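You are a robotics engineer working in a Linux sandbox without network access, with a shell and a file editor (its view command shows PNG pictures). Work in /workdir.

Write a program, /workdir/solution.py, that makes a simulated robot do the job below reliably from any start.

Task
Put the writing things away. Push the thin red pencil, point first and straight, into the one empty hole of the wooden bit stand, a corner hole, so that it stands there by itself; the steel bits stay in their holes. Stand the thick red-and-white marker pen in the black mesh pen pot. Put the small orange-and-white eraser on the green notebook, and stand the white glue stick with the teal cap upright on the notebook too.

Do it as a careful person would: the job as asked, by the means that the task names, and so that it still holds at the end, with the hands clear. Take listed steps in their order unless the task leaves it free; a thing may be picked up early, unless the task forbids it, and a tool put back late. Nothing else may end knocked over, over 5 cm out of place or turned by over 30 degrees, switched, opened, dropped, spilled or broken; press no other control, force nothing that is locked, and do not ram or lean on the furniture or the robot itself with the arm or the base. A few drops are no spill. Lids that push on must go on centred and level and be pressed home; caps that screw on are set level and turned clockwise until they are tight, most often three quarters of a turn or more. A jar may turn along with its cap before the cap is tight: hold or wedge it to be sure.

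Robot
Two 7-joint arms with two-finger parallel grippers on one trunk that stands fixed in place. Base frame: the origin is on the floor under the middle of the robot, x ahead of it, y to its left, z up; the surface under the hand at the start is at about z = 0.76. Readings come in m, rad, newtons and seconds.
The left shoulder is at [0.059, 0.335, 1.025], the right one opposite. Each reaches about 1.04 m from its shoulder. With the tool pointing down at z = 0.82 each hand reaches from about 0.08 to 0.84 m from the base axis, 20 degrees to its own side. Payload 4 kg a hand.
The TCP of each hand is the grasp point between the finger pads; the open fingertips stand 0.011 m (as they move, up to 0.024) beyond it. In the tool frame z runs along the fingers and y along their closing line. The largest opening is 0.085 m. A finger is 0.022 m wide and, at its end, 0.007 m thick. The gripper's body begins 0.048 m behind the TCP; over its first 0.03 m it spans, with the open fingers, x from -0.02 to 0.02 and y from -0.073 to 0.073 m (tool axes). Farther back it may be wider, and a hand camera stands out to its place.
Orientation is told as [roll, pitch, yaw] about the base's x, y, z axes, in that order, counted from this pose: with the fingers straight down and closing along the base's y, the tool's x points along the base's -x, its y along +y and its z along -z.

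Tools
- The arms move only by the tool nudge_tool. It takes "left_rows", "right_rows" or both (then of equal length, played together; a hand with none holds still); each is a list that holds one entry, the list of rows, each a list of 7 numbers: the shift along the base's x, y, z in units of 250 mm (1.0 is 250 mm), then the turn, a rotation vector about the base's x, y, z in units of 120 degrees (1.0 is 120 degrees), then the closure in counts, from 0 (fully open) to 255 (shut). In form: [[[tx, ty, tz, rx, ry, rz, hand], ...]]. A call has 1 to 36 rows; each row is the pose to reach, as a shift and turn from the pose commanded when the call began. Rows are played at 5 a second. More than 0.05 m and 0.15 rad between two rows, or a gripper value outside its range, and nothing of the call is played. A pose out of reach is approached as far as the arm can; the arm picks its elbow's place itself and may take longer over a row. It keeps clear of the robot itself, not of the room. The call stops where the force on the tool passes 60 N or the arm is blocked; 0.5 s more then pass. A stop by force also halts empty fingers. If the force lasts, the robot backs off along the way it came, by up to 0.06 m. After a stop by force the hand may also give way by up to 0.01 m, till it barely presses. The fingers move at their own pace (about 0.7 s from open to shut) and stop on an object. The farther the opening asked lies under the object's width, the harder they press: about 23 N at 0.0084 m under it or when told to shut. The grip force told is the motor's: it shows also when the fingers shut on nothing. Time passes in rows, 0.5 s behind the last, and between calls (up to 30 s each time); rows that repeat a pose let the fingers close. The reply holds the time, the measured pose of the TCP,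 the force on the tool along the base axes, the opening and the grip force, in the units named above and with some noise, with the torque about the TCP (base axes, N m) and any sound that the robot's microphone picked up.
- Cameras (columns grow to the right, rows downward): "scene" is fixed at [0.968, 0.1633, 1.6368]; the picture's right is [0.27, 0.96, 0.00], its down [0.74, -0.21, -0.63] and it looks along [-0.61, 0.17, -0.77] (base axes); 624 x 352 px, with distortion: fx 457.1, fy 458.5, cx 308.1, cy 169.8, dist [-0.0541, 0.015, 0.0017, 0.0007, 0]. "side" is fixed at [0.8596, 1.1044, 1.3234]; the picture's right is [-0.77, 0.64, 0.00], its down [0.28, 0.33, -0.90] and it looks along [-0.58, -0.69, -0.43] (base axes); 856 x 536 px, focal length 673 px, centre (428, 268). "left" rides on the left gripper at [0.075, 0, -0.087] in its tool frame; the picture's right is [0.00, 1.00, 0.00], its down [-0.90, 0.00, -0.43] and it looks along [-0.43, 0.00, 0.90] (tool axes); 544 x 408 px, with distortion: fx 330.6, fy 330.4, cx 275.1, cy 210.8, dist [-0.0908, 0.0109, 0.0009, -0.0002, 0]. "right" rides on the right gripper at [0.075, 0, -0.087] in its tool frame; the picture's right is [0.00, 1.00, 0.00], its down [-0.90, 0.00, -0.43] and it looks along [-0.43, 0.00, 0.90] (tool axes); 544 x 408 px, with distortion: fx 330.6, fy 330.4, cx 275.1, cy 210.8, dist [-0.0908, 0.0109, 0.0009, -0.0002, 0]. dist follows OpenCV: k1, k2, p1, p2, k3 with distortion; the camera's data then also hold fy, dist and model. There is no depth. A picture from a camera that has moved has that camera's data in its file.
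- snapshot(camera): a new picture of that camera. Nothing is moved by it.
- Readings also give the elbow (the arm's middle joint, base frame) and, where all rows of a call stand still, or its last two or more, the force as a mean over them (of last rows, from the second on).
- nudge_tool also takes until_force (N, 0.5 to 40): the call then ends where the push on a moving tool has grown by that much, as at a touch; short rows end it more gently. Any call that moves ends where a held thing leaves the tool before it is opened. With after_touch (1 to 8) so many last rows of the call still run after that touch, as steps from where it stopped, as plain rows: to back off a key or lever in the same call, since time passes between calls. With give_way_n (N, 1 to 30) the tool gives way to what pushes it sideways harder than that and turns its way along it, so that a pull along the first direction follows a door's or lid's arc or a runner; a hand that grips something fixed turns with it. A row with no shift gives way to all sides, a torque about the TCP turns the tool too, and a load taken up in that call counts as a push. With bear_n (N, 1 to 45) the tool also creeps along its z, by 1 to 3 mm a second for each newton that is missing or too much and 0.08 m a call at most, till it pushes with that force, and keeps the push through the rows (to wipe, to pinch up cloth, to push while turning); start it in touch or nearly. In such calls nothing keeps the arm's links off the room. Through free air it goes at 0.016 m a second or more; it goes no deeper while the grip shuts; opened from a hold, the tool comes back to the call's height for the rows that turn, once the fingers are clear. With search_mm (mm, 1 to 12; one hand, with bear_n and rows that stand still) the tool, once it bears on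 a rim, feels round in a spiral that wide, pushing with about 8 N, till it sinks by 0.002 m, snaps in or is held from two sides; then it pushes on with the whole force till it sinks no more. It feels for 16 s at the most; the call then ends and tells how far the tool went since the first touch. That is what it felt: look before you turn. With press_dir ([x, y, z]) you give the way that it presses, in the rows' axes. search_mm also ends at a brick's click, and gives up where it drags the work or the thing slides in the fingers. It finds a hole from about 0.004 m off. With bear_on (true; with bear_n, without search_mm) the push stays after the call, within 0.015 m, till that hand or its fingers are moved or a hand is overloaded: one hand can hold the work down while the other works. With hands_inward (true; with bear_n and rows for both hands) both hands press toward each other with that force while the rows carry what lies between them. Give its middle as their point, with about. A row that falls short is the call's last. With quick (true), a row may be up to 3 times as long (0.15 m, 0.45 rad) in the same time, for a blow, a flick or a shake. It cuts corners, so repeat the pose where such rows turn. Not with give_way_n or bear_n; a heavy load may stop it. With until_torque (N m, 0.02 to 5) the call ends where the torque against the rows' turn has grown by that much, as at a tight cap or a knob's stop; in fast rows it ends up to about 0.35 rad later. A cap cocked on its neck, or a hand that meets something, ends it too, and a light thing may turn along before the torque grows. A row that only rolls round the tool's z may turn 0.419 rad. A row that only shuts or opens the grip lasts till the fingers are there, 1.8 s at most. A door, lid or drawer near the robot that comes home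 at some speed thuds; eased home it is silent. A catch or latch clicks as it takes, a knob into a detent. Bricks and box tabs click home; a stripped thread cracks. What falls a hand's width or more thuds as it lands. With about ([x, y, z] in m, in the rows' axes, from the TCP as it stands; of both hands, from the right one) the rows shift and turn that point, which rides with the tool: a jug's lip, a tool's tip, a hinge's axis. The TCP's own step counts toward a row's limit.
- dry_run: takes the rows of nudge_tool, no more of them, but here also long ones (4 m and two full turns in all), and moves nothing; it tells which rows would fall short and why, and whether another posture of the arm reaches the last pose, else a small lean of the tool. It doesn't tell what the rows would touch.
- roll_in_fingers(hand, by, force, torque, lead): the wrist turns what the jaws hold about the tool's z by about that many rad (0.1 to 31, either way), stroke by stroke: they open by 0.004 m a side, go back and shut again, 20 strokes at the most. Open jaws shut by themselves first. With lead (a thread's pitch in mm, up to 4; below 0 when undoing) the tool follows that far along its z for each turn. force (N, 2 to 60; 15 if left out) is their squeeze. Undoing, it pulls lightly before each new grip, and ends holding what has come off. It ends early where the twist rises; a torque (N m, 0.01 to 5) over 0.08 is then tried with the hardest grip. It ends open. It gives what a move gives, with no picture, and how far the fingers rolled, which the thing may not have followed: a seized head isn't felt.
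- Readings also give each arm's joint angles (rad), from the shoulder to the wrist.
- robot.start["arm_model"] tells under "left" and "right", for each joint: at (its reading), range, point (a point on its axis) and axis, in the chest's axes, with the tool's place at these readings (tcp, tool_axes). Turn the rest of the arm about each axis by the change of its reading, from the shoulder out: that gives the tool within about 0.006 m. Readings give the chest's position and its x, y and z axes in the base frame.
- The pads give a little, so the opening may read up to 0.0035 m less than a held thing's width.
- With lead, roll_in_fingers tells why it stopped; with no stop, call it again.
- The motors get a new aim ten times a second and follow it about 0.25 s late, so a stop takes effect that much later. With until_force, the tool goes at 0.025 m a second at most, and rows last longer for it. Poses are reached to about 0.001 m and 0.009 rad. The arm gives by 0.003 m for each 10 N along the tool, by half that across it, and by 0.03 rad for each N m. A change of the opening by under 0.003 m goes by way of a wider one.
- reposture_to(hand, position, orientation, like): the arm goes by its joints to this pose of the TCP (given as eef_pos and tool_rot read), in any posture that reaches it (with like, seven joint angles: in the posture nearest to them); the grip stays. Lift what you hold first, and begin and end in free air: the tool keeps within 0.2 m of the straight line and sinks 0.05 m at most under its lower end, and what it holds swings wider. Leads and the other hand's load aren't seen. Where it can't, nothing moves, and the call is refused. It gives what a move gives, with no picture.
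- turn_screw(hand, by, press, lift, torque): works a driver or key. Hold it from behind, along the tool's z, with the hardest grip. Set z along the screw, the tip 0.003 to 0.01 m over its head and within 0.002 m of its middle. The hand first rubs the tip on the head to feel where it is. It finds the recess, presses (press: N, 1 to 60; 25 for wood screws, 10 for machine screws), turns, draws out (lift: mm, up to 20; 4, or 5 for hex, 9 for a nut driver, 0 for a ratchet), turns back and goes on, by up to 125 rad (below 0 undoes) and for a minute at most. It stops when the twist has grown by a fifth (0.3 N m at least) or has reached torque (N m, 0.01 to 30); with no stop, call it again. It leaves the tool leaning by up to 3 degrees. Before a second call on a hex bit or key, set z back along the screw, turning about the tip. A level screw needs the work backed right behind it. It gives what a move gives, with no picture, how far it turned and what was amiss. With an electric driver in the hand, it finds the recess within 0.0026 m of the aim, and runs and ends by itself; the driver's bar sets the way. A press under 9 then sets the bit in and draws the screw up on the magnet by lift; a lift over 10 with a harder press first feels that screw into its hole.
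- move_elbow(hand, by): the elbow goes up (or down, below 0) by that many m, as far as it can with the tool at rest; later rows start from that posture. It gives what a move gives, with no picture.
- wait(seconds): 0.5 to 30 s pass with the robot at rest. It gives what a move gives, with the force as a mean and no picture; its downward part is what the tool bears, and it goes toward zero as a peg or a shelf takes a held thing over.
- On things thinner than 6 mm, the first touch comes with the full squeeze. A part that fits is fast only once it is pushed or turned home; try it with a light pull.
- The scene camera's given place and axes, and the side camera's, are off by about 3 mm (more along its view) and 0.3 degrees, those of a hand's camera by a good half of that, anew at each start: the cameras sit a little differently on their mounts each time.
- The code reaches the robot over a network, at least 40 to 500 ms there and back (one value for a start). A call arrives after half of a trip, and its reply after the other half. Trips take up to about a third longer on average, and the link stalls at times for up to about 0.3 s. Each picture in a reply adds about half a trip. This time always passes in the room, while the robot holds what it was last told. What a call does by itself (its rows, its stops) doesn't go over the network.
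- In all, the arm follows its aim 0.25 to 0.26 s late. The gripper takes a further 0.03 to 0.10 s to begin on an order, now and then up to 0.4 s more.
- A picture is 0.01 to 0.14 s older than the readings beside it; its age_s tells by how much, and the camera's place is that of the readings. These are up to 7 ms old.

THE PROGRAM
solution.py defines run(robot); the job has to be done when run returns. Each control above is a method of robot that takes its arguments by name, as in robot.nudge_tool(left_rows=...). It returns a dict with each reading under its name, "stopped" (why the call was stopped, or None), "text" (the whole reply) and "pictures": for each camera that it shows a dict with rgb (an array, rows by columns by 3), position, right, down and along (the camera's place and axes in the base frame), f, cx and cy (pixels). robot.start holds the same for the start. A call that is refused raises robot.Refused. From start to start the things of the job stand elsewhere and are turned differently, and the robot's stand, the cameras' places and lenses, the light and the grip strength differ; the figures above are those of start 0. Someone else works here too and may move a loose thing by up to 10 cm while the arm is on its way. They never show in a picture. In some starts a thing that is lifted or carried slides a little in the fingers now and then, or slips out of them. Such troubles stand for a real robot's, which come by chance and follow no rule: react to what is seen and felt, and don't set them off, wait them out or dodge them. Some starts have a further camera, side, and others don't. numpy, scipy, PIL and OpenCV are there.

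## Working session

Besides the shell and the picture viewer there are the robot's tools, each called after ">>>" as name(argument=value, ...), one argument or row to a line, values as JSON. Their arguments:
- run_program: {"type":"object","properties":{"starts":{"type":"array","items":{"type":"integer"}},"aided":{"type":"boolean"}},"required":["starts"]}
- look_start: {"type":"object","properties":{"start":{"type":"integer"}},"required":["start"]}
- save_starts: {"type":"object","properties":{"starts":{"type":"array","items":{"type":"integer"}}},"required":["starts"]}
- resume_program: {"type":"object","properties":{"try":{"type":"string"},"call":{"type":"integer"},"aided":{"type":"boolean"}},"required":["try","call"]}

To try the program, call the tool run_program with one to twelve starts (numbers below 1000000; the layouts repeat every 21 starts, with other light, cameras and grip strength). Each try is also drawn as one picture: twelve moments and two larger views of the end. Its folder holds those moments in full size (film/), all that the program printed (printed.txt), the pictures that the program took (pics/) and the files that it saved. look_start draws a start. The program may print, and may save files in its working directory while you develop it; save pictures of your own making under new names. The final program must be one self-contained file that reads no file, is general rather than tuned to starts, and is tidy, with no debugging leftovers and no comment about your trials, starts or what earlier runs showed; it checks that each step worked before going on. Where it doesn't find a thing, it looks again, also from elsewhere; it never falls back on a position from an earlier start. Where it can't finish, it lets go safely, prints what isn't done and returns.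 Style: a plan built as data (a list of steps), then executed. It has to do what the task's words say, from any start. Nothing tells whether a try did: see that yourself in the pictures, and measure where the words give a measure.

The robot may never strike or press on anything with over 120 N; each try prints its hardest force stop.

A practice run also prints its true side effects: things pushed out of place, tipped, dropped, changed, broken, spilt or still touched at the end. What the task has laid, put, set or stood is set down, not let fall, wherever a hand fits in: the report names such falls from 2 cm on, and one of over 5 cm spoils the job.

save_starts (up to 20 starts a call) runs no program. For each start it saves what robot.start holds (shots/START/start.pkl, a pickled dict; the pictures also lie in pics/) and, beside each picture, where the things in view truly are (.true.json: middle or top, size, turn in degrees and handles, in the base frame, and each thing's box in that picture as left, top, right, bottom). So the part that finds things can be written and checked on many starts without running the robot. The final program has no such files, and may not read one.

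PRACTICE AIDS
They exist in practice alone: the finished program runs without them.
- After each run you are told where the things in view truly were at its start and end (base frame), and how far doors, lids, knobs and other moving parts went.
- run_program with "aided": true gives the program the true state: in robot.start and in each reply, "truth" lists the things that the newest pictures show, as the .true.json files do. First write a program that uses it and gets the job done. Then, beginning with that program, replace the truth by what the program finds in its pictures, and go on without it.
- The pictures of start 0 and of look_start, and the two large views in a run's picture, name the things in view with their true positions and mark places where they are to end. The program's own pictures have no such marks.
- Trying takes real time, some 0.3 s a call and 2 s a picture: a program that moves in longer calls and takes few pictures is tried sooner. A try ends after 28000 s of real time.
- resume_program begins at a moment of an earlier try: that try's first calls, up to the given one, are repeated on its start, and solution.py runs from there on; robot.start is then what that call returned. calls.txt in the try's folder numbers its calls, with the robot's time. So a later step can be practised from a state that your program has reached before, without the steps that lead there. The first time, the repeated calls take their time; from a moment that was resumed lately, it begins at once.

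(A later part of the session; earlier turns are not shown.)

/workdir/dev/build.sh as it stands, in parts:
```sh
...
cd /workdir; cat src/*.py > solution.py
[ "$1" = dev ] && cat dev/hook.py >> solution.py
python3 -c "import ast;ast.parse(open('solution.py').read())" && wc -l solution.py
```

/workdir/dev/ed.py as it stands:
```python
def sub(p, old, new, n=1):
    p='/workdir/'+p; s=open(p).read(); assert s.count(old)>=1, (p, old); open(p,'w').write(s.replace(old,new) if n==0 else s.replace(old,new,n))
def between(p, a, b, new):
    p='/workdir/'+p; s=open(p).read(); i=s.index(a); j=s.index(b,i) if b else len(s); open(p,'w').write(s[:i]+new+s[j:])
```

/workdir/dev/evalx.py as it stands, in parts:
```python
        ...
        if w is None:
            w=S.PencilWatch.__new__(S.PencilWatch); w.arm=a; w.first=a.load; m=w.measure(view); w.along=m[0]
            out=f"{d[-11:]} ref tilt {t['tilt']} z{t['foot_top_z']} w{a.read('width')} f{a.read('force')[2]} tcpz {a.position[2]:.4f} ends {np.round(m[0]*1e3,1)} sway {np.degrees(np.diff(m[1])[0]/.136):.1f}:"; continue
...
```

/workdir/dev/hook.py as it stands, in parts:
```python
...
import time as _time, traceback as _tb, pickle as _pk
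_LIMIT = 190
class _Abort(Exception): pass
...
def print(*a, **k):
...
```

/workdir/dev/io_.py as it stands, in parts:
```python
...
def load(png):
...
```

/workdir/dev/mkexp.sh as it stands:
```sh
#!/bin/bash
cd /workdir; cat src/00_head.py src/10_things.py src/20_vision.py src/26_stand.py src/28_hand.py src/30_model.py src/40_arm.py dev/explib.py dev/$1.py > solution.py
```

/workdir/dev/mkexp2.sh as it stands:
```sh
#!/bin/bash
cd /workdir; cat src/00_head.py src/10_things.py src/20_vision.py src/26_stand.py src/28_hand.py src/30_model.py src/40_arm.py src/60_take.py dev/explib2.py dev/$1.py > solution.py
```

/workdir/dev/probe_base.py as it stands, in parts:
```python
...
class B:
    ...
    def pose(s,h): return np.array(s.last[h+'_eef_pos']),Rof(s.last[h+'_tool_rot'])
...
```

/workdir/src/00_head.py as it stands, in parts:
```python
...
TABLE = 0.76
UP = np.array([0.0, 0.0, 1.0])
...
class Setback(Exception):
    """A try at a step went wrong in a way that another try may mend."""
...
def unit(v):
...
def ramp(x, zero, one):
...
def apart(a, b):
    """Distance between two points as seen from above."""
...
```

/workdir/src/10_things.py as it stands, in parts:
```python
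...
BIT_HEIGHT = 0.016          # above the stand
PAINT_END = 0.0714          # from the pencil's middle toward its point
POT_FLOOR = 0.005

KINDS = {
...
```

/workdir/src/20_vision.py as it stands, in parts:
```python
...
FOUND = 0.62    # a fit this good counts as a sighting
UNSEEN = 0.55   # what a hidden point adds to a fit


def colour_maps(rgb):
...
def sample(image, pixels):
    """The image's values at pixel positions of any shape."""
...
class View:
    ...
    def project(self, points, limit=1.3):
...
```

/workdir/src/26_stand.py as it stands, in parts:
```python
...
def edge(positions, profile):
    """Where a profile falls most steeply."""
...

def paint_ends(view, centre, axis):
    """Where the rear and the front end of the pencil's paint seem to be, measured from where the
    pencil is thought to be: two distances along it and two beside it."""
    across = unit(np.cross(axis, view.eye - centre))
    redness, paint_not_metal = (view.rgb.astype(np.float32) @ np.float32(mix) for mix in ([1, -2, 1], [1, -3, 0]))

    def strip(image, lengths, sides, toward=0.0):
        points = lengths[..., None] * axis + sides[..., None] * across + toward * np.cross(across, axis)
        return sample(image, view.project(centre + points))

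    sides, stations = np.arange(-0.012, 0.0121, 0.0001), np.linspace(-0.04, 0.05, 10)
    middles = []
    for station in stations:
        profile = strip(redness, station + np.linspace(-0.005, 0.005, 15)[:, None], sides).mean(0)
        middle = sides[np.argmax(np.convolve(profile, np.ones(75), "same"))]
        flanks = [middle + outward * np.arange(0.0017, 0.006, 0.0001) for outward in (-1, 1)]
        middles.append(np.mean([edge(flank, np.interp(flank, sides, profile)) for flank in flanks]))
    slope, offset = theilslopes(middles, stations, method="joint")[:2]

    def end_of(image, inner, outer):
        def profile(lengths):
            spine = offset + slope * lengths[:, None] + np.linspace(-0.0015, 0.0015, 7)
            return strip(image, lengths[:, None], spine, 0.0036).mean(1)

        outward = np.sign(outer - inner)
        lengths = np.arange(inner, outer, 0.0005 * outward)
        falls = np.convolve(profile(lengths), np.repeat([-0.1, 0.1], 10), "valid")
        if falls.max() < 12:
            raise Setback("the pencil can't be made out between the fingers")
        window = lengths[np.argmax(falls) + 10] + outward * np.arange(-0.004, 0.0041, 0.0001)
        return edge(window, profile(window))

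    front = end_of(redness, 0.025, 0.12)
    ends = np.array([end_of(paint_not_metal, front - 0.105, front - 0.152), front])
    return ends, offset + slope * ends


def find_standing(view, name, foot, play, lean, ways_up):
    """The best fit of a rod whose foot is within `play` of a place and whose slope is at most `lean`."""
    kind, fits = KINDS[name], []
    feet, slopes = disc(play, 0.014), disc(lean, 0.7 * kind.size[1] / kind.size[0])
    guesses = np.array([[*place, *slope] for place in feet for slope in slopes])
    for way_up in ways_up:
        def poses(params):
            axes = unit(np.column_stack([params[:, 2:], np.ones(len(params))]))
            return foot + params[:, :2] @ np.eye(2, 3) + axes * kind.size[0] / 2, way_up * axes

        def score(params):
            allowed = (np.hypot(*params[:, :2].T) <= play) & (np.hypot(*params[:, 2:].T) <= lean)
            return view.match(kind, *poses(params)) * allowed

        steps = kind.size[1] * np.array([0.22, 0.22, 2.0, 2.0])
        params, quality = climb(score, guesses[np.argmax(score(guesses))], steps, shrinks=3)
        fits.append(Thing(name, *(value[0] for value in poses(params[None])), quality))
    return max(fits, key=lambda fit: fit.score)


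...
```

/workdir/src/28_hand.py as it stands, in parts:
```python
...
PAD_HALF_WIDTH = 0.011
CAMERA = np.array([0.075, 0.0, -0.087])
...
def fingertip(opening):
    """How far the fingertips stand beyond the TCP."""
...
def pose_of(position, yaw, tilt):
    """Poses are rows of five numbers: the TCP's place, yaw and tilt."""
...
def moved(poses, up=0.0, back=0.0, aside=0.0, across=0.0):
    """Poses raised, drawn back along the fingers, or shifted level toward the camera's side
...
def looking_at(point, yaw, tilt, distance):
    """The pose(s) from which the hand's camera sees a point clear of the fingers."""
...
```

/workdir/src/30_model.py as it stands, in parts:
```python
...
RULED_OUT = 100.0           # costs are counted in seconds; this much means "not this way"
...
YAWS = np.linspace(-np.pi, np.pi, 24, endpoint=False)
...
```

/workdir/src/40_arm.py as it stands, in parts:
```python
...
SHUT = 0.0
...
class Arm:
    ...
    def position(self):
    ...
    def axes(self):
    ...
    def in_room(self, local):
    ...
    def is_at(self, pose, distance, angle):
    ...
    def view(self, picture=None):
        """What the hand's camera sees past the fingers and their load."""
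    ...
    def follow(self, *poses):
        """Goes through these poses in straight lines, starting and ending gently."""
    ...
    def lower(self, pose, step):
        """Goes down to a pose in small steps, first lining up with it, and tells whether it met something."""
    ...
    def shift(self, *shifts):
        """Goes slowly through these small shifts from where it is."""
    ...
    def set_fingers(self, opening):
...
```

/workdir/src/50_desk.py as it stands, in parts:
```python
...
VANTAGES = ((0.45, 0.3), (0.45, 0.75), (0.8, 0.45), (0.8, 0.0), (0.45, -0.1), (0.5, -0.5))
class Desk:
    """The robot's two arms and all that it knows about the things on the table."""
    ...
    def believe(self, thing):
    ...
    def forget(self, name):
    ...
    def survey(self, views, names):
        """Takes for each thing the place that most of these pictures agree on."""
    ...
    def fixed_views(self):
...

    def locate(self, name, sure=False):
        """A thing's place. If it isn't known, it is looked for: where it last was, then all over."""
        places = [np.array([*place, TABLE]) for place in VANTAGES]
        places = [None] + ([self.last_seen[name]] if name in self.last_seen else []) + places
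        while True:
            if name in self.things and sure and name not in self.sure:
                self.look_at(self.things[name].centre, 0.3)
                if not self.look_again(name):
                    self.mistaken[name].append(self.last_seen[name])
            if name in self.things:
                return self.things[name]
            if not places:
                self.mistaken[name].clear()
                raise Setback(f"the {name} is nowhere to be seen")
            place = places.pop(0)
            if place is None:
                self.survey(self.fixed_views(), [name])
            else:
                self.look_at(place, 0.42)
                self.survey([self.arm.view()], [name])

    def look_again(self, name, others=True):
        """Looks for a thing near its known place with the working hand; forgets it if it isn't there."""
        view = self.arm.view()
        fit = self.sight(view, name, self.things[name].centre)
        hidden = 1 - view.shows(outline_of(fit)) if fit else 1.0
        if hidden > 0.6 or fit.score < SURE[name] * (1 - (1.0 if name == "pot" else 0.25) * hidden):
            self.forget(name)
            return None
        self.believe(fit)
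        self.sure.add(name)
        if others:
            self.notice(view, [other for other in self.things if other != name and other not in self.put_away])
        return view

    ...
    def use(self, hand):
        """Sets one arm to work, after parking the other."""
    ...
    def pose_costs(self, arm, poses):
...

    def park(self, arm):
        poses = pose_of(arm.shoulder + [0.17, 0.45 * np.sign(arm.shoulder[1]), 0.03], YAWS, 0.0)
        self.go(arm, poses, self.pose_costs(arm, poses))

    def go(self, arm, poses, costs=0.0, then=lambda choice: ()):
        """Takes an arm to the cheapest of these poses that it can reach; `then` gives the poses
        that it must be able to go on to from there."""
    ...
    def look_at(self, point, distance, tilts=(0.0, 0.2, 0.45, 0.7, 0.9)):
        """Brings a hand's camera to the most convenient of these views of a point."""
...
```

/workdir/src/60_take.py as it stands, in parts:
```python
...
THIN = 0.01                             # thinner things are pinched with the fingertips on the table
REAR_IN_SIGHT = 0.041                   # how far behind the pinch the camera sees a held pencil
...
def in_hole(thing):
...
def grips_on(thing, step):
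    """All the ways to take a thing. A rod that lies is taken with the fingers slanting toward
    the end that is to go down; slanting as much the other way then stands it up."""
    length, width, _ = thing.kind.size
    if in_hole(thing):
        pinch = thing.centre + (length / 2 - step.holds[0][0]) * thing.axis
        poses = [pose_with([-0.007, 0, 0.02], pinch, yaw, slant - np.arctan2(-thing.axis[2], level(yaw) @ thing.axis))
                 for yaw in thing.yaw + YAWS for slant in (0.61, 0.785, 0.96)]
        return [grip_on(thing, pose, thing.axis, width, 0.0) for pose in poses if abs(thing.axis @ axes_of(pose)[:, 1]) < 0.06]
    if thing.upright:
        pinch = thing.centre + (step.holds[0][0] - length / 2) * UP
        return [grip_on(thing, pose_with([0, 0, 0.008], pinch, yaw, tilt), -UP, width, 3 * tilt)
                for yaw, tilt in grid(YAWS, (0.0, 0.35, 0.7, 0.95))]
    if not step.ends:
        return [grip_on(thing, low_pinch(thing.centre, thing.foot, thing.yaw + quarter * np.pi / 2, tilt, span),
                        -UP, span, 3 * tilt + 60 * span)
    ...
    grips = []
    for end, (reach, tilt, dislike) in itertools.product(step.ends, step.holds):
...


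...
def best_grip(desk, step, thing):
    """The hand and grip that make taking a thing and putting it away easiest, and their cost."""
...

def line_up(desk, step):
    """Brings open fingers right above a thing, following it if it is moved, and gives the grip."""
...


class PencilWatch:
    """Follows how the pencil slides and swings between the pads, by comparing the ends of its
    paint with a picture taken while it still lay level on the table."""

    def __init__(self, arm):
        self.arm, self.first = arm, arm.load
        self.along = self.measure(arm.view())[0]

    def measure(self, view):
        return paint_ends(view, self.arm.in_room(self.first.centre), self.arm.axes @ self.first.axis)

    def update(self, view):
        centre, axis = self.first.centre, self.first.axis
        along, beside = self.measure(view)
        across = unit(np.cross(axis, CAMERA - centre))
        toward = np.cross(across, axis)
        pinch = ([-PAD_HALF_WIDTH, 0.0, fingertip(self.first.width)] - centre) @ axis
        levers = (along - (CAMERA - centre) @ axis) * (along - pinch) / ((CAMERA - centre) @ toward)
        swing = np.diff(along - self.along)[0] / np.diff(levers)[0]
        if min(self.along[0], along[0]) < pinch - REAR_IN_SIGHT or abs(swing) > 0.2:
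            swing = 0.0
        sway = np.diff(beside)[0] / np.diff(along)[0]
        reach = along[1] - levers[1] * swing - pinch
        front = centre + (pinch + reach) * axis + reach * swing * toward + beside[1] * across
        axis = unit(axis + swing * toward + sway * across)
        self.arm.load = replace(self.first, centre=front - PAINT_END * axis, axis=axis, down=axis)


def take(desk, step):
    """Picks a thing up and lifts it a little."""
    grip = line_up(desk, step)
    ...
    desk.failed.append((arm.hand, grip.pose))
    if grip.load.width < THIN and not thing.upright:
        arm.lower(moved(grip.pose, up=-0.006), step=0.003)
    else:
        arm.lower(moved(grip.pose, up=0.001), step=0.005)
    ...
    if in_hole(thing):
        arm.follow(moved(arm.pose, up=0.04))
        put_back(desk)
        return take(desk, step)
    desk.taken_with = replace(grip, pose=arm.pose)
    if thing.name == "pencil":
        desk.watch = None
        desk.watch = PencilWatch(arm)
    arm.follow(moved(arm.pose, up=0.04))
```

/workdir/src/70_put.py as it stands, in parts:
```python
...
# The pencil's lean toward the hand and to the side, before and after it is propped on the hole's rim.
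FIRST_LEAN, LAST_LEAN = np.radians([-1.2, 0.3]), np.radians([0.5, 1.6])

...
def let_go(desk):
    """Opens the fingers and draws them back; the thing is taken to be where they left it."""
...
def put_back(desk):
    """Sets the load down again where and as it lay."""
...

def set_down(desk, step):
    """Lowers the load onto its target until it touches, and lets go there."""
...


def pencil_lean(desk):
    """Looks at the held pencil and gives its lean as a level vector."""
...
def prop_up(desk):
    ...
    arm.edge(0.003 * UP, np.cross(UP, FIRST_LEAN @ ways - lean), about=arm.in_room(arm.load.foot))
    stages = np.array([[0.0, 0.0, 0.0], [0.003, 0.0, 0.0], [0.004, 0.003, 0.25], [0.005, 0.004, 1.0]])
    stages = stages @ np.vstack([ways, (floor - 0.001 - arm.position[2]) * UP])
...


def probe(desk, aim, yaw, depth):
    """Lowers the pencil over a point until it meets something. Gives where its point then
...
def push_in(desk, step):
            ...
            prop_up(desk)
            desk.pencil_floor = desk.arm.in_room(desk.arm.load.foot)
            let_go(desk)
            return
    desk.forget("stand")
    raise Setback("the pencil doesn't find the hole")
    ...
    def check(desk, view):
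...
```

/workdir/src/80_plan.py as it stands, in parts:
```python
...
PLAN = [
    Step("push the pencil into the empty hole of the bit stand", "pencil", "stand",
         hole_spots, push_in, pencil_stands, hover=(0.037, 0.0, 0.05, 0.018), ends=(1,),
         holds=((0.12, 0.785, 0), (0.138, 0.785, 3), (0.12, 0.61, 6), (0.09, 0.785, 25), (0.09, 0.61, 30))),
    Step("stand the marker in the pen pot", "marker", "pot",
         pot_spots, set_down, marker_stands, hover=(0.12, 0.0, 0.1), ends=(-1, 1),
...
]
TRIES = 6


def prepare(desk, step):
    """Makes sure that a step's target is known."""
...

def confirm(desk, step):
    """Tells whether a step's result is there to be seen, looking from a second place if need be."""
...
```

```bash
cd /workdir && python3 dev/evalx.py 029 031 032 | sed 's/tilt.*ends//' | cut -c1-200 > /tmp/old.txt; python3 - <<'E'
import sys; sys.path.insert(0,'dev')
from ed import *
between('src/26_stand.py','def paint_ends(','def find_standing','''def paint_ends(view, centre, axis):
    """Where the rear and the front end of the pencil's paint seem to be, measured from where the
    pencil is thought to be: two distances along it and two beside it."""
    across = unit(np.cross(axis, view.eye - centre))
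    channels = cv2.split(view.rgb.astype(np.float32))

    def colours(lengths, sides, toward=0.0):
        points = lengths[..., None] * axis + sides[..., None] * across + toward * np.cross(across, axis)
        return np.stack([sample(channel, view.project(centre + points)) for channel in channels], -1)

    sides, stations = np.arange(-0.012, 0.0121, 0.0001), np.linspace(-0.04, 0.05, 10)
    middles = []
    for station in stations:
        profile = colours(station + np.linspace(-0.005, 0.005, 15)[:, None], sides).mean(0) @ REDNESS
        middle = sides[np.argmax(np.convolve(profile, np.ones(75), "same"))]
        borders = [middle + outward * np.arange(0.0017, 0.006, 0.0001) for outward in (-1, 1)]
        middles.append(np.mean([edge(border, np.interp(border, sides, profile)) for border in borders]))
    slope, offset = theilslopes(middles, stations, method="joint")[:2]

    def spine(lengths):
        return colours(lengths[:, None], offset + slope * lengths[:, None] + np.linspace(-0.0015, 0.0015, 7), 0.0036)

    def end_of(inner, outer):
        outward = np.sign(outer - inner)
        lengths = np.arange(inner, outer, 0.0005 * outward)
        painted = np.cumsum(ramp(spine(lengths).mean(1) @ REDNESS, 8, 24) - 0.5)
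        if not 4 < np.argmax(painted) < len(lengths) - 4:
            return np.nan
        window = lengths[np.argmax(painted)] + outward * np.arange(-0.004, 0.0041, 0.0001)
        mix = spine(window).mean(1)
        return edge(window, mix @ (mix[:25].mean(0) - mix[-25:].mean(0)))

    front = end_of(0.02, 0.12)
    if np.isnan(front):
        raise Setback("the pencil can't be made out between the fingers")
    ends = np.array([end_of(front - 0.122, front - 0.152), front])
    return ends, offset + slope * np.array([front - PAINT_LENGTH, front])


''')
sub('src/10_things.py','''PAINT_END = 0.0714          # from the pencil's middle toward its point
''','''PAINT_END = 0.0714          # from the pencil's middle toward its point
PAINT_LENGTH = 0.136
''')
sub('src/20_vision.py','''UNSEEN = 0.55   # what a hidden point adds to a fit
''','''UNSEEN = 0.55   # what a hidden point adds to a fit
REDNESS = np.array([1.0, -2.0, 1.0])
''')
between('src/60_take.py','class PencilWatch','def take(','''class PencilWatch:
    """Follows how the pencil slides and swings between the pads, by comparing the ends of its
    paint with a picture taken while it still lay level on the table."""

    def __init__(self, arm):
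        self.arm, self.first, self.swing = arm, arm.load, 0.0
        self.along = self.measure(arm.view())[0]
        if not abs(np.diff(self.along)[0] - PAINT_LENGTH) < 0.004:
            self.along[0] = self.along[1] - PAINT_LENGTH

    def measure(self, view):
        return paint_ends(view, self.arm.in_room(self.first.centre), self.arm.axes @ self.first.axis)

    def update(self, view):
        centre, axis = self.first.centre, self.first.axis
        along, beside = self.measure(view)
        across = unit(np.cross(axis, CAMERA - centre))
        toward = np.cross(across, axis)
        pinch = ([-PAD_HALF_WIDTH, 0.0, fingertip(self.first.width)] - centre) @ axis
        levers = (along - (CAMERA - centre) @ axis) * (along - pinch) / ((CAMERA - centre) @ toward)
        swing = np.diff(along - self.along)[0] / np.diff(levers)[0]
        if along[0] > pinch - REAR_IN_SIGHT and abs(swing) < 0.2:
            self.swing = swing
        reach = along[1] - levers[1] * self.swing - pinch
        front = centre + (pinch + reach) * axis + reach * self.swing * toward + beside[1] * across
        axis = unit(axis + self.swing * toward + np.diff(beside)[0] / PAINT_LENGTH * across)
        self.arm.load = replace(self.first, centre=front - PAINT_END * axis, axis=axis, down=axis)


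''')
sub('dev/evalx.py','w.first=a.load;','w.first=a.load; w.swing=0;')
E
python3 dev/evalx.py 029 031 032 | sed 's/tilt.*ends//' | cut -c1-200 > /tmp/new.txt; paste -d'\n' /tmp/old.txt /tmp/new.txt
```

```text
029_start10 ref  [-63.2  74.7] sway 1.9: (-0.0,-0.7) (0.1,0.5) (0.2,1.8) (-0.2,1.5) (-0.1,1.3)E-0.01w6.5
029_start10 ref  [-63.3  75. ] sway 1.8: (-0.0,-0.7) (0.1,0.5) (0.2,1.5) (-0.2,1.3) (-0.1,1.2)E-0.07w6.5
/029_start3 ref  [-61.9  73.3] sway 1.2: (-0.7,-0.5) (-0.3,0.3)E+0.15w7.5 (-0.4,0.7)E+0.05w7.5 (-0.4,1.0)E+0.18w7.3 (-0.4,0.7)E-0.28w6.7
/029_start3 ref  [-61.9  73.8] sway 1.2: (-0.7,-0.9) (-0.3,-0.0)E-0.07w7.5 (-0.4,1.0)E+0.19w7.5 (-0.3,0.6)E-0.05w7.3 (-0.4,0.3)E-0.54w6.7
029_start33 ref  [-62.3  74.9] sway 1.8: (0.5,0.7)E+0.20w7.6 (0.4,0.5)E+0.03w7.6 (0.3,0.8)E+0.14w7.4 (0.4,1.1)E+0.30w7.4 (0.5,1.4)E+0.33w7.4
029_start33 ref  [-62.3  74.9] sway 1.8: (0.5,0.9)E+0.34w7.6 (0.4,0.9)E+0.26w7.6 (0.3,0.9)E+0.16w7.4 (0.4,1.3)E+0.43w7.4 (0.4,1.5)E+0.36w7.4
/029_start5 ref  [-61.6  74.1] sway 1.3: (0.4,1.5)E+0.66w6.8 (0.5,2.1)E+0.51w6.8 (9.4,11.6) (9.5,12.0) (9.5,12.0)E+0.41w6.9
/029_start5 ref  [-61.6  74.7] sway 1.3: (0.4,1.1)E+0.43w6.8 (0.5,1.5)E+0.20w6.8 (9.4,11.1) (9.5,11.7) (9.5,11.7)E+0.26w6.9
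031_start10 ref  [-63.1  74.8] sway 2.2: (0.1,-1.7)E-1.13w6.2 (0.0,-0.7) (-0.1,-0.4) (-0.1,-0.3) (0.2,-0.1)E-0.82w6.2 (0.1,0.1)E-0.78w7.0
031_start10 ref  [-63.2  74.2] sway 2.2: (0.1,-0.8)E-0.62w6.2 (0.0,0.2) (-0.1,0.4) (-0.1,0.4) (0.2,0.6)E-0.44w6.2 (0.1,1.1)E-0.23w7.0
/031_start3 ref  [-61.8  73.4] sway 1.9: (0.3,0.6)E+0.16w7.6 (-0.2,0.7)E+0.40w7.6 (0.1,2.2)E-0.06w6.6 (0.1,2.3)E+0.01w6.6 (0.2,1.6)E+0.17w6.6 (-0.1,1.1)E+0.12w6.6
/031_start3 ref  [-61.8  73.7] sway 2.0: (0.3,0.5)E+0.08w7.6 (-0.2,0.6)E+0.29w7.6 (0.1,1.9)E-0.24w6.6 (0.1,2.0)E-0.15w6.6 (0.3,2.4)E+0.60w6.6 (-0.1,1.5)E+0.35w6.6
031_start33 ref  [-63.4  73.6] sway 0.5: (1.0,1.4) (0.7,1.1) (1.1,1.8) (1.1,1.8) (0.9,2.7)E+0.28w7.5 (0.8,2.1)E+0.35w7.5 (0.7,1.5)E+0.18w7.5
031_start33 ref  [-63.5  73.7] sway 0.5: (1.1,1.5) (0.7,1.0) (1.1,1.8) (1.1,1.8) (0.9,4.8)E+1.43w7.5 (0.8,3.8)E+1.26w7.5 (0.7,1.7)E+0.27w7.5
/031_start5 ref  [-62.7  73.1] sway 0.4: (0.3,0.6) (0.4,1.2) (0.3,2.3) (0.3,2.2) (0.5,3.4) (0.2,1.1)E+0.70w6.9
/031_start5 ref  [-62.8  73.3] sway 0.4: (0.3,0.7) (0.4,1.1) (0.3,2.7) (0.3,2.0) (0.5,3.2) (0.2,1.5)E+0.92w6.9
/032_start0 ref  [-63.3  74.1] sway 0.2: (0.7,0.7) (0.6,0.9) (0.4,1.0) (0.4,1.1) (0.5,-3.3)E+0.17w7.5 (0.5,-2.6)E-0.04w7.5
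/032_start0 ref  [-63.3  74.5] sway 0.2: (0.8,0.5) (0.6,0.9) (0.4,0.9) (0.4,1.4) (0.5,-1.5)E+1.31w7.5 (0.5,-0.3)E+1.37w7.5
032_start10 ref  [-63.8  74.5] sway 0.6: (1.1,0.4) (1.1,0.8) (0.9,0.9) (0.9,0.9) (1.4,-0.4)E-0.27w6.4 (1.4,-1.4)E-0.14w7.0
032_start10 ref  [-63.9  74.9] sway 0.6: (1.1,0.2) (1.1,0.5) (0.9,0.6) (0.9,0.5) (1.4,-0.6)E-0.38w6.4 (1.4,1.5)E+1.59w7.0
/032_start2 ref  [-57.6  73.9] sway -0.9: (-5.5,-0.2) (-5.4,0.8) (-5.5,2.4) (-5.5,2.4) (-5.5,-1.7) (-5.5,-1.8) (-5.5,-1.2)
/032_start2 ref  [-62.4  74.3] sway -0.9: (-0.8,-0.3) (-0.7,0.9) (-0.8,2.1) (-0.8,2.0) (-0.8,-1.9) (-0.8,-1.9) (-0.8,-1.3)
032_start30 ref  [-61.7  73.9] sway 0.5: (0.3,0.7)E+0.32w7.5 (0.0,0.7)E+0.42w7.5 (0.2,2.0)E+0.28w7.5 (0.2,1.9)E+0.20w7.5 (0.2,-0.4)E-0.41w6.6 (0.2,-0.6)E-0.35w6.6
032_start30 ref  [-61.7  73.6] sway 0.5: (0.3,1.1)E+0.68w7.5 (0.0,1.1)E+0.76w7.5 (0.2,4.6)E+2.11w7.5 (0.2,5.4)E+2.61w7.5 (0.2,1.7)E+1.27w6.6 (0.1,1.8)E+1.53w6.6
```

```bash
cd /workdir && python3 - <<'E'
import sys; sys.path.insert(0,'dev')
from ed import *
between('src/26_stand.py','def paint_ends(','def find_standing','''def paint_ends(view, centre, axis):
    """Where the rear and the front end of the pencil's paint seem to be, measured from where the
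    pencil is thought to be: two distances along it and two beside it."""
    across = unit(np.cross(axis, view.eye - centre))
    image = view.rgb.astype(np.float32) @ np.float32([1, -2, 1])

    def redness(lengths, sides, toward=0.0):
        points = lengths[..., None] * axis + sides[..., None] * across + toward * np.cross(across, axis)
        return sample(image, view.project(centre + points))

    sides, stations = np.arange(-0.012, 0.0121, 0.0001), np.linspace(-0.04, 0.05, 10)
    middles = []
    for station in stations:
        profile = redness(station + np.linspace(-0.005, 0.005, 15)[:, None], sides).mean(0)
        middle = sides[np.argmax(np.convolve(profile, np.ones(75), "same"))]
        borders = [middle + outward * np.arange(0.0017, 0.006, 0.0001) for outward in (-1, 1)]
        middles.append(np.mean([edge(border, np.interp(border, sides, profile)) for border in borders]))
    slope, offset = theilslopes(middles, stations, method="joint")[:2]

    def spine(lengths):
        band = offset + slope * lengths[:, None] + np.linspace(-0.0015, 0.0015, 7)
        return redness(lengths[:, None], band, 0.0036).mean(1)

    def end_of(inner, outer):
        outward = np.sign(outer - inner)
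        lengths = np.arange(inner, outer, 0.0005 * outward)
        last = np.argmax(np.cumsum(ramp(spine(lengths), 12, 32) - 0.5))
        window = lengths[last] + outward * np.arange(-0.0045, 0.0026, 0.0001)
        return edge(window, spine(window)) if 4 < last < len(lengths) - 4 else np.nan

    front = end_of(0.02, 0.12)
    if np.isnan(front):
        raise Setback("the pencil can't be made out between the fingers")
    rear = end_of(front - 0.122, front - 0.152)
    return np.array([rear, front]), offset + slope * np.array([front - PAINT_LENGTH, front])


''')
sub('src/20_vision.py','''REDNESS = np.array([1.0, -2.0, 1.0])
''','')
E
python3 dev/evalx.py 025 029 031 032 | sed 's/tilt.*ends//' | cut -c1-200
```

```text
/025_start0 ref  [-62.2  74.5] sway 0.2: (0.3,0.9) (0.2,1.2) (0.0,1.6)E+0.50w7.1 (0.7,-0.1) (0.5,-1.3) (0.2,-2.1) (0.3,-3.1) (0.3,-3.8)
/025_start1 ref  [-62.   73.8] sway -1.6: (0.6,0.6) (0.4,1.3)E+0.03w6.8 (0.6,2.1)E-0.01w6.8 (0.5,-0.0) (0.6,0.1)
025_start10 ref  [-63.1  74.6] sway 1.8: (0.5,-0.3)E-0.20w6.7 (0.3,0.3) (6.0,7.1)E-0.75w6.6 (5.9,5.6)E-0.35w6.6 (6.1,5.4)
025_start14 ref  [-62.2  70.3] sway 0.6: (nan,0.3)E+0.08w7.7 (nan,-0.1) (0.5,-6.1) (nan,-11.9) (nan,-11.8) (-23.1,-15.3) (-22.4,-16.1)
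/025_start2 ref  [-62.3  74.1] sway -0.3: (0.0,0.6) (-0.1,0.8) (-0.3,1.2) (-0.4,-0.9) (0.1,-2.3) (-0.1,-3.5) (-0.0,-4.0) (0.0,-4.2)
025_start27 ref  [-61.1  72.1] sway -0.3: (0.2,-1.3) (0.2,-1.6) (-0.0,-1.4) (0.2,-3.0) (0.1,-2.9)
/025_start3 ref  [-61.6  73.2] sway 2.1: (-0.1,-0.5)E-0.30w7.6 (-0.2,0.5)E+0.24w7.6 (-0.2,0.5)E+0.10w7.6 (-0.1,-0.3)E+0.05w7.6 (-0.2,-1.2)
025_start30 ref  [-61.8  73.2] sway 1.1: (-0.1,-0.2)E+0.06w7.8 (0.0,1.8) (-0.1,4.0)E+0.45w6.9 (-0.1,0.7) (0.1,-0.2) (0.1,-0.8) (-0.0,-1.3) (-0.1,-3.2)
025_start33 ref  [-62.7  73.9] sway 2.0: (0.3,1.0)E+0.30w7.7 (0.6,1.6)E+0.29w7.7 (0.9,2.4)E+0.41w7.1 (1.1,0.2) (1.0,-1.3) (0.7,-2.1) (1.2,-3.0) (1.2,-3.2)
/025_start5 ref  [-61.6  73.9] sway 1.4: (0.4,0.5)E+0.01w7.6 (0.3,0.4)E-0.05w7.3 (0.6,1.0)E-0.04w7.3 (0.2,-1.6)E+0.13w7.3 (0.1,-2.9) (-0.2,-4.5) (0.3,-4.9) (0.3,-5.9)
029_start10 ref  [-63.   74.7] sway 1.8: (-0.1,-0.7) (0.1,0.5) (0.2,1.8) (-0.1,1.5) (-0.0,1.3)E-0.02w6.5
/029_start3 ref  [-61.6  73.3] sway 1.2: (-0.8,-0.5) (-0.4,0.3)E+0.16w7.5 (-0.5,0.7)E+0.07w7.5 (-0.4,1.0)E+0.21w7.3 (-0.4,0.7)E-0.29w6.7
029_start33 ref  [-62.2  74.9] sway 1.8: (0.7,0.7)E+0.12w7.6 (0.4,0.5)E+0.02w7.6 (0.3,0.8)E+0.13w7.4 (0.4,1.1)E+0.28w7.4 (0.5,1.4)E+0.28w7.4
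/029_start5 ref  [-61.5  74.1] sway 1.3: (0.4,1.5)E+0.66w6.8 (0.6,2.1)E+0.46w6.8 (9.4,11.6) (9.6,12.0) (9.6,12.0)E+0.37w6.9
031_start10 ref  [-62.9  74.8] sway 2.2: (-0.0,-1.7)E-1.09w6.2 (-0.0,-0.7) (-0.1,-0.4) (-0.1,-0.4) (0.1,-0.1)E-0.79w6.2 (0.1,0.1)E-0.79w7.0
/031_start3 ref  [-61.5  73.4] sway 2.0: (0.1,0.6)E+0.24w7.6 (-0.3,0.7)E+0.47w7.6 (-0.1,2.2)E+0.03w6.6 (-0.0,2.3)E+0.05w6.6 (0.2,1.6)E+0.19w6.6 (-0.1,1.1)E+0.15w6.6
031_start33 ref  [-63.   73.6] sway 0.5: (1.0,1.4) (0.6,1.1) (1.0,1.8) (0.9,1.8) (0.7,2.7)E+0.38w7.5 (0.6,2.1)E+0.47w7.5 (0.5,1.5)E+0.29w7.5
/031_start5 ref  [-62.5  73.1] sway 0.4: (0.4,0.6) (0.4,1.2) (0.4,2.3) (0.4,2.2) (0.6,3.4) (0.3,1.1)E+0.64w6.9
/032_start0 ref  [-63.1  74.1] sway 0.2: (0.8,0.7) (0.6,0.9) (0.4,1.0) (0.3,1.1) (0.5,-3.3)E+0.17w7.5 (0.5,-2.6)E-0.04w7.5
032_start10 ref  [-63.7  74.5] sway 0.6: (1.0,0.4) (1.0,0.8) (0.9,0.9) (0.9,0.9) (1.4,-0.4)E-0.31w6.4 (1.5,-1.4)E-0.21w7.0
/032_start2 ref  [-62.9  73.9] sway -0.9: (0.0,-0.2) (0.1,0.8) (-0.0,2.4) (-0.1,2.4) (-0.1,-1.7) (-0.0,-1.8) (-0.1,-1.2)
032_start30 ref  [-61.4  73.9] sway 0.5: (0.2,0.7)E+0.37w7.5 (-0.0,0.7)E+0.44w7.5 (0.2,2.0)E+0.28w7.5 (0.2,1.9)E+0.20w7.5 (0.2,-0.4)E-0.38w6.6 (0.2,-0.6)E-0.38w6.6
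```

```bash
cd /workdir && python3 - <<'E'
import sys; sys.path.insert(0,'dev')
from ed import *
# --- watch never raises
sub('src/26_stand.py','''    if np.isnan(front):
        raise Setback("the pencil can't be made out between the fingers")
    rear = end_of(front - 0.122, front - 0.152)
''','''    rear = np.nan if np.isnan(front) else end_of(front - 0.122, front - 0.152)
''')
sub('src/26_stand.py','''two distances along it and two beside it."""''','''two distances along it and two beside it (NaN where unseen)."""''')
sub('src/60_take.py','''        self.along = self.measure(arm.view())[0]
''','''        self.along = np.nan_to_num(self.measure(arm.view())[0], nan=PAINT_END)
''')
sub('src/60_take.py','''        along, beside = self.measure(view)
''','''        along, beside = self.measure(view)
        if np.isnan(along[1]):
            return
''')
sub('src/60_take.py','''        desk.watch = None
''','')
# --- approach along the fingers for a pencil in the hole
between('src/60_take.py','def line_up(','class PencilWatch','''def approach(thing, grip):
    """Poses from which to look at a thing, their dislike, and the pose from which to reach for it."""
    if in_hole(thing):
        return moved(grip.pose[None], back=0.15), 0.0, moved(grip.pose, back=0.07)
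    tilts = np.array([-0.2, 0.0, 0.2, 0.45, 0.7, 0.9])
    return (looking_at(thing.centre, grip.pose[3], tilts, 0.25 + thing.height / 2), 2 * np.abs(tilts - grip.pose[4]),
            moved(grip.pose, up=thing.top + 0.037 - grip.pose[2]))


def line_up(desk, step):
    """Brings open fingers right before a thing, following it if it is moved, and gives the grip."""
    settled = False
    for _ in range(10):
        thing = desk.locate(step.thing)
        grip, cost = best_grip(desk, step, thing)
        if cost > RULED_OUT and step.thing in desk.sure:
            raise Setback(f"no grip on the {step.thing} serves")
        arm = desk.use(grip.hand)
        arm.opening = grip.opening
        views, dislike, ready = approach(thing, grip)
        if settled and arm.is_at(ready, 0.008, 0.1):
            return grip
        try:
            if settled:
                desk.go(arm, ready, then=lambda choice: [grip.pose])
            else:
                desk.go(arm, views, desk.pose_costs(arm, views) + dislike,
                        then=lambda choice: [ready, grip.pose] if cost < RULED_OUT else [])
        except Setback:
            desk.failed.append((arm.hand, grip.pose))
            raise
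        seen = desk.look_again(step.thing, others=not settled)
        settled = bool(seen) and apart(thing.centre, desk.things[step.thing].centre) < (0.015 if settled else 0.05)
    raise Setback(f"the {step.thing} doesn't stay where it was seen")


''')
sub('src/60_take.py','''    if grip.load.width < THIN and not thing.upright:
        arm.lower(moved(grip.pose, up=-0.006), step=0.003)
''','''    if in_hole(thing):
        arm.follow(grip.pose)
    elif grip.load.width < THIN:
        arm.lower(moved(grip.pose, up=-0.006), step=0.003)
''')
sub('src/60_take.py','''        arm.follow(moved(arm.pose, up=0.04))
        put_back(desk)
        return take(desk, step)
''','''        pull_out(desk)
        return take(desk, step)
''')
sub('src/70_put.py','''def set_down(desk, step):''','''def pull_out(desk):
    """Draws the pencil out of the hole and lays it down again, to take it afresh."""
    arm = desk.arm
    arm.follow(pose_of(arm.position - 0.015 * arm.axes @ arm.load.down, *arm.pose[3:]), moved(arm.pose, up=0.045))
    put_back(desk)


def set_down(desk, step):''')
between('src/70_put.py','    stages = np.array([[0.0, 0.0, 0.0], [0.003','def probe(','''    drags = np.array([[0.003, 0.0, 0.0], [0.004, 0.003, 0.25], [0.005, 0.004, 1.0]])
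    arm.shift(*drags @ np.vstack([ways, (floor - 0.001 - arm.position[2]) * UP]))
    for _ in range(3):
        lacking = np.maximum(LAST_LEAN - ways @ pencil_lean(desk), 0.0)
        if lacking.max() < np.radians(0.35):
            break
        arm.shift(0.11 * lacking @ ways - 0.0002 * UP)


def release_pencil(desk):
    """Opens the fingers just clear of the propped pencil. If it follows a pad, they take it again."""
    arm = desk.arm
    desk.pencil_floor = arm.in_room(arm.load.foot)
    arm.set_fingers(arm.load.width + 0.008)
    if abs(pencil_lean(desk) @ arm.axes[:, 1]) > SKID:
        arm.set_fingers(SHUT)
        pull_out(desk)
        raise Setback("the pencil didn't stand by itself")
    let_go(desk)


''')
sub('src/70_put.py','''            desk.pencil_floor = desk.arm.in_room(desk.arm.load.foot)
            let_go(desk)
            return
''','''            return release_pencil(desk)
''')
sub('src/70_put.py','''FIRST_LEAN, LAST_LEAN = np.radians([-1.2, 0.3]), np.radians([0.5, 1.6])''','''FIRST_LEAN, LAST_LEAN = np.radians([-1.3, 0.4]), np.radians([0.35, 1.65])
SKID = np.radians(3.1)      # with more lean than this its point slides away''')
# --- searching starts with what the working hand sees
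between('src/50_desk.py','    def locate(self','    def look_again','''    def search(self, name):
        """Yields sets of pictures that may show a thing: first with no move, then from where it last
        was, then from all over the table."""
        if self.arm:
            yield [self.arm.view()]
        yield self.fixed_views()
        if name in self.last_seen:
            self.look_at(self.last_seen[name], 0.42)
            yield [self.arm.view()]
        for place in VANTAGES:
            self.look_at(np.array([*place, TABLE]), 0.42)
            yield [self.arm.view()]

    def locate(self, name, sure=False):
        """A thing's place. If it isn't known, it is looked for."""
        pictures = self.search(name)
        while True:
            if name in self.things and sure and name not in self.sure:
                self.look_at(self.things[name].centre, 0.3)
                if not self.look_again(name):
                    self.mistaken[name].append(self.last_seen[name])
            if name in self.things:
                return self.things[name]
            views = next(pictures, None)
            if views is None:
                self.mistaken[name].clear()
                raise Setback(f"the {name} is nowhere to be seen")
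            self.survey(views, [name])

''')
between('src/80_plan.py','def confirm(',None,'''def confirm(desk, step, views):
    """Tells whether these pictures, or else a close look from the side, show a step's result."""
    if step.thing not in desk.things:
        return False
    fit = next(filter(None, (step.check(desk, view) for view in views)), None)
    if not fit:
        with suppress(Setback):
            desk.look_at(desk.things[step.thing].centre, 0.33, tilts=(-0.75, -0.55))
            fit = step.check(desk, desk.arm.view())
    if fit:
        desk.believe(fit)
        desk.put_away.add(step.thing)
    else:
        desk.forget(step.thing)
    return bool(fit)


def recover(desk, step, setback, give_up):
    """Gets the hand clear after a setback; to give up, it also sets its load down."""
    arm = desk.arm
    try:
        if isinstance(setback, Slipped):
            desk.last_seen[step.thing] = np.append(arm.position[:2], TABLE)
            arm.set_fingers(0.03)
        if arm and arm.position[2] < TABLE + 0.25:
            arm.follow(moved(arm.pose, up=0.06) if arm.load else moved(arm.pose, back=0.07, up=0.02))
        if arm and arm.load and give_up:
            put_back(desk)
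    except Setback as second:
        print(f"  and {second}")


def carry_out(desk, step):
    desk.failed.clear()
    for attempt in range(TRIES):
        try:
            if not (desk.arm and desk.arm.load):
                prepare(desk, step)
                desk.locate("pot", sure=True)
                take(desk, step)
            step.put(desk, step)
            if confirm(desk, step, [desk.arm.view()]):
                return
            print(f"  the {step.thing} isn't where it belongs")
        except Setback as setback:
            print(f"  {setback}")
            recover(desk, step, setback, give_up=attempt % 2 == 1)


def still_to_do(desk):
    """Draws the hand clear and looks at the whole job once more."""
    with suppress(Setback):
        desk.park(desk.arm)
    views = desk.fixed_views()
    return [step for step in PLAN if step.thing not in desk.put_away or not confirm(desk, step, views)]


def run(robot):
    desk, steps = Desk(robot), PLAN
    for _ in range(ROUNDS):
        for step in steps:
            carry_out(desk, step)
        steps = still_to_do(desk)
        if not steps:
            break
    with suppress(Setback):
        desk.park(desk.arm)
    for step in steps:
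        print(f"NOT DONE: {step.words}")
''')
sub('src/80_plan.py','TRIES = 6\n','TRIES = 6       # at each step ...\nROUNDS = 2      # ... in each round through what is left of the plan\n')
sub('src/50_desk.py','''    def park(self, arm):
        poses = pose_of(arm.shoulder + [0.17, 0.45 * np.sign(arm.shoulder[1]), 0.03], YAWS, 0.0)
        self.go(arm, poses, self.pose_costs(arm, poses))
''','''    def park(self, arm):
        place = arm.shoulder + [0.17, 0.45 * np.sign(arm.shoulder[1]), 0.03]
        if np.linalg.norm(arm.position - place) > 0.02:
            poses = pose_of(place, YAWS, 0.0)
            self.go(arm, poses, self.pose_costs(arm, poses))
''')
sub('dev/hook.py','_LIMIT = 190','_LIMIT = 420')
E
dev/build.sh dev
```

```text
1714 solution.py
```

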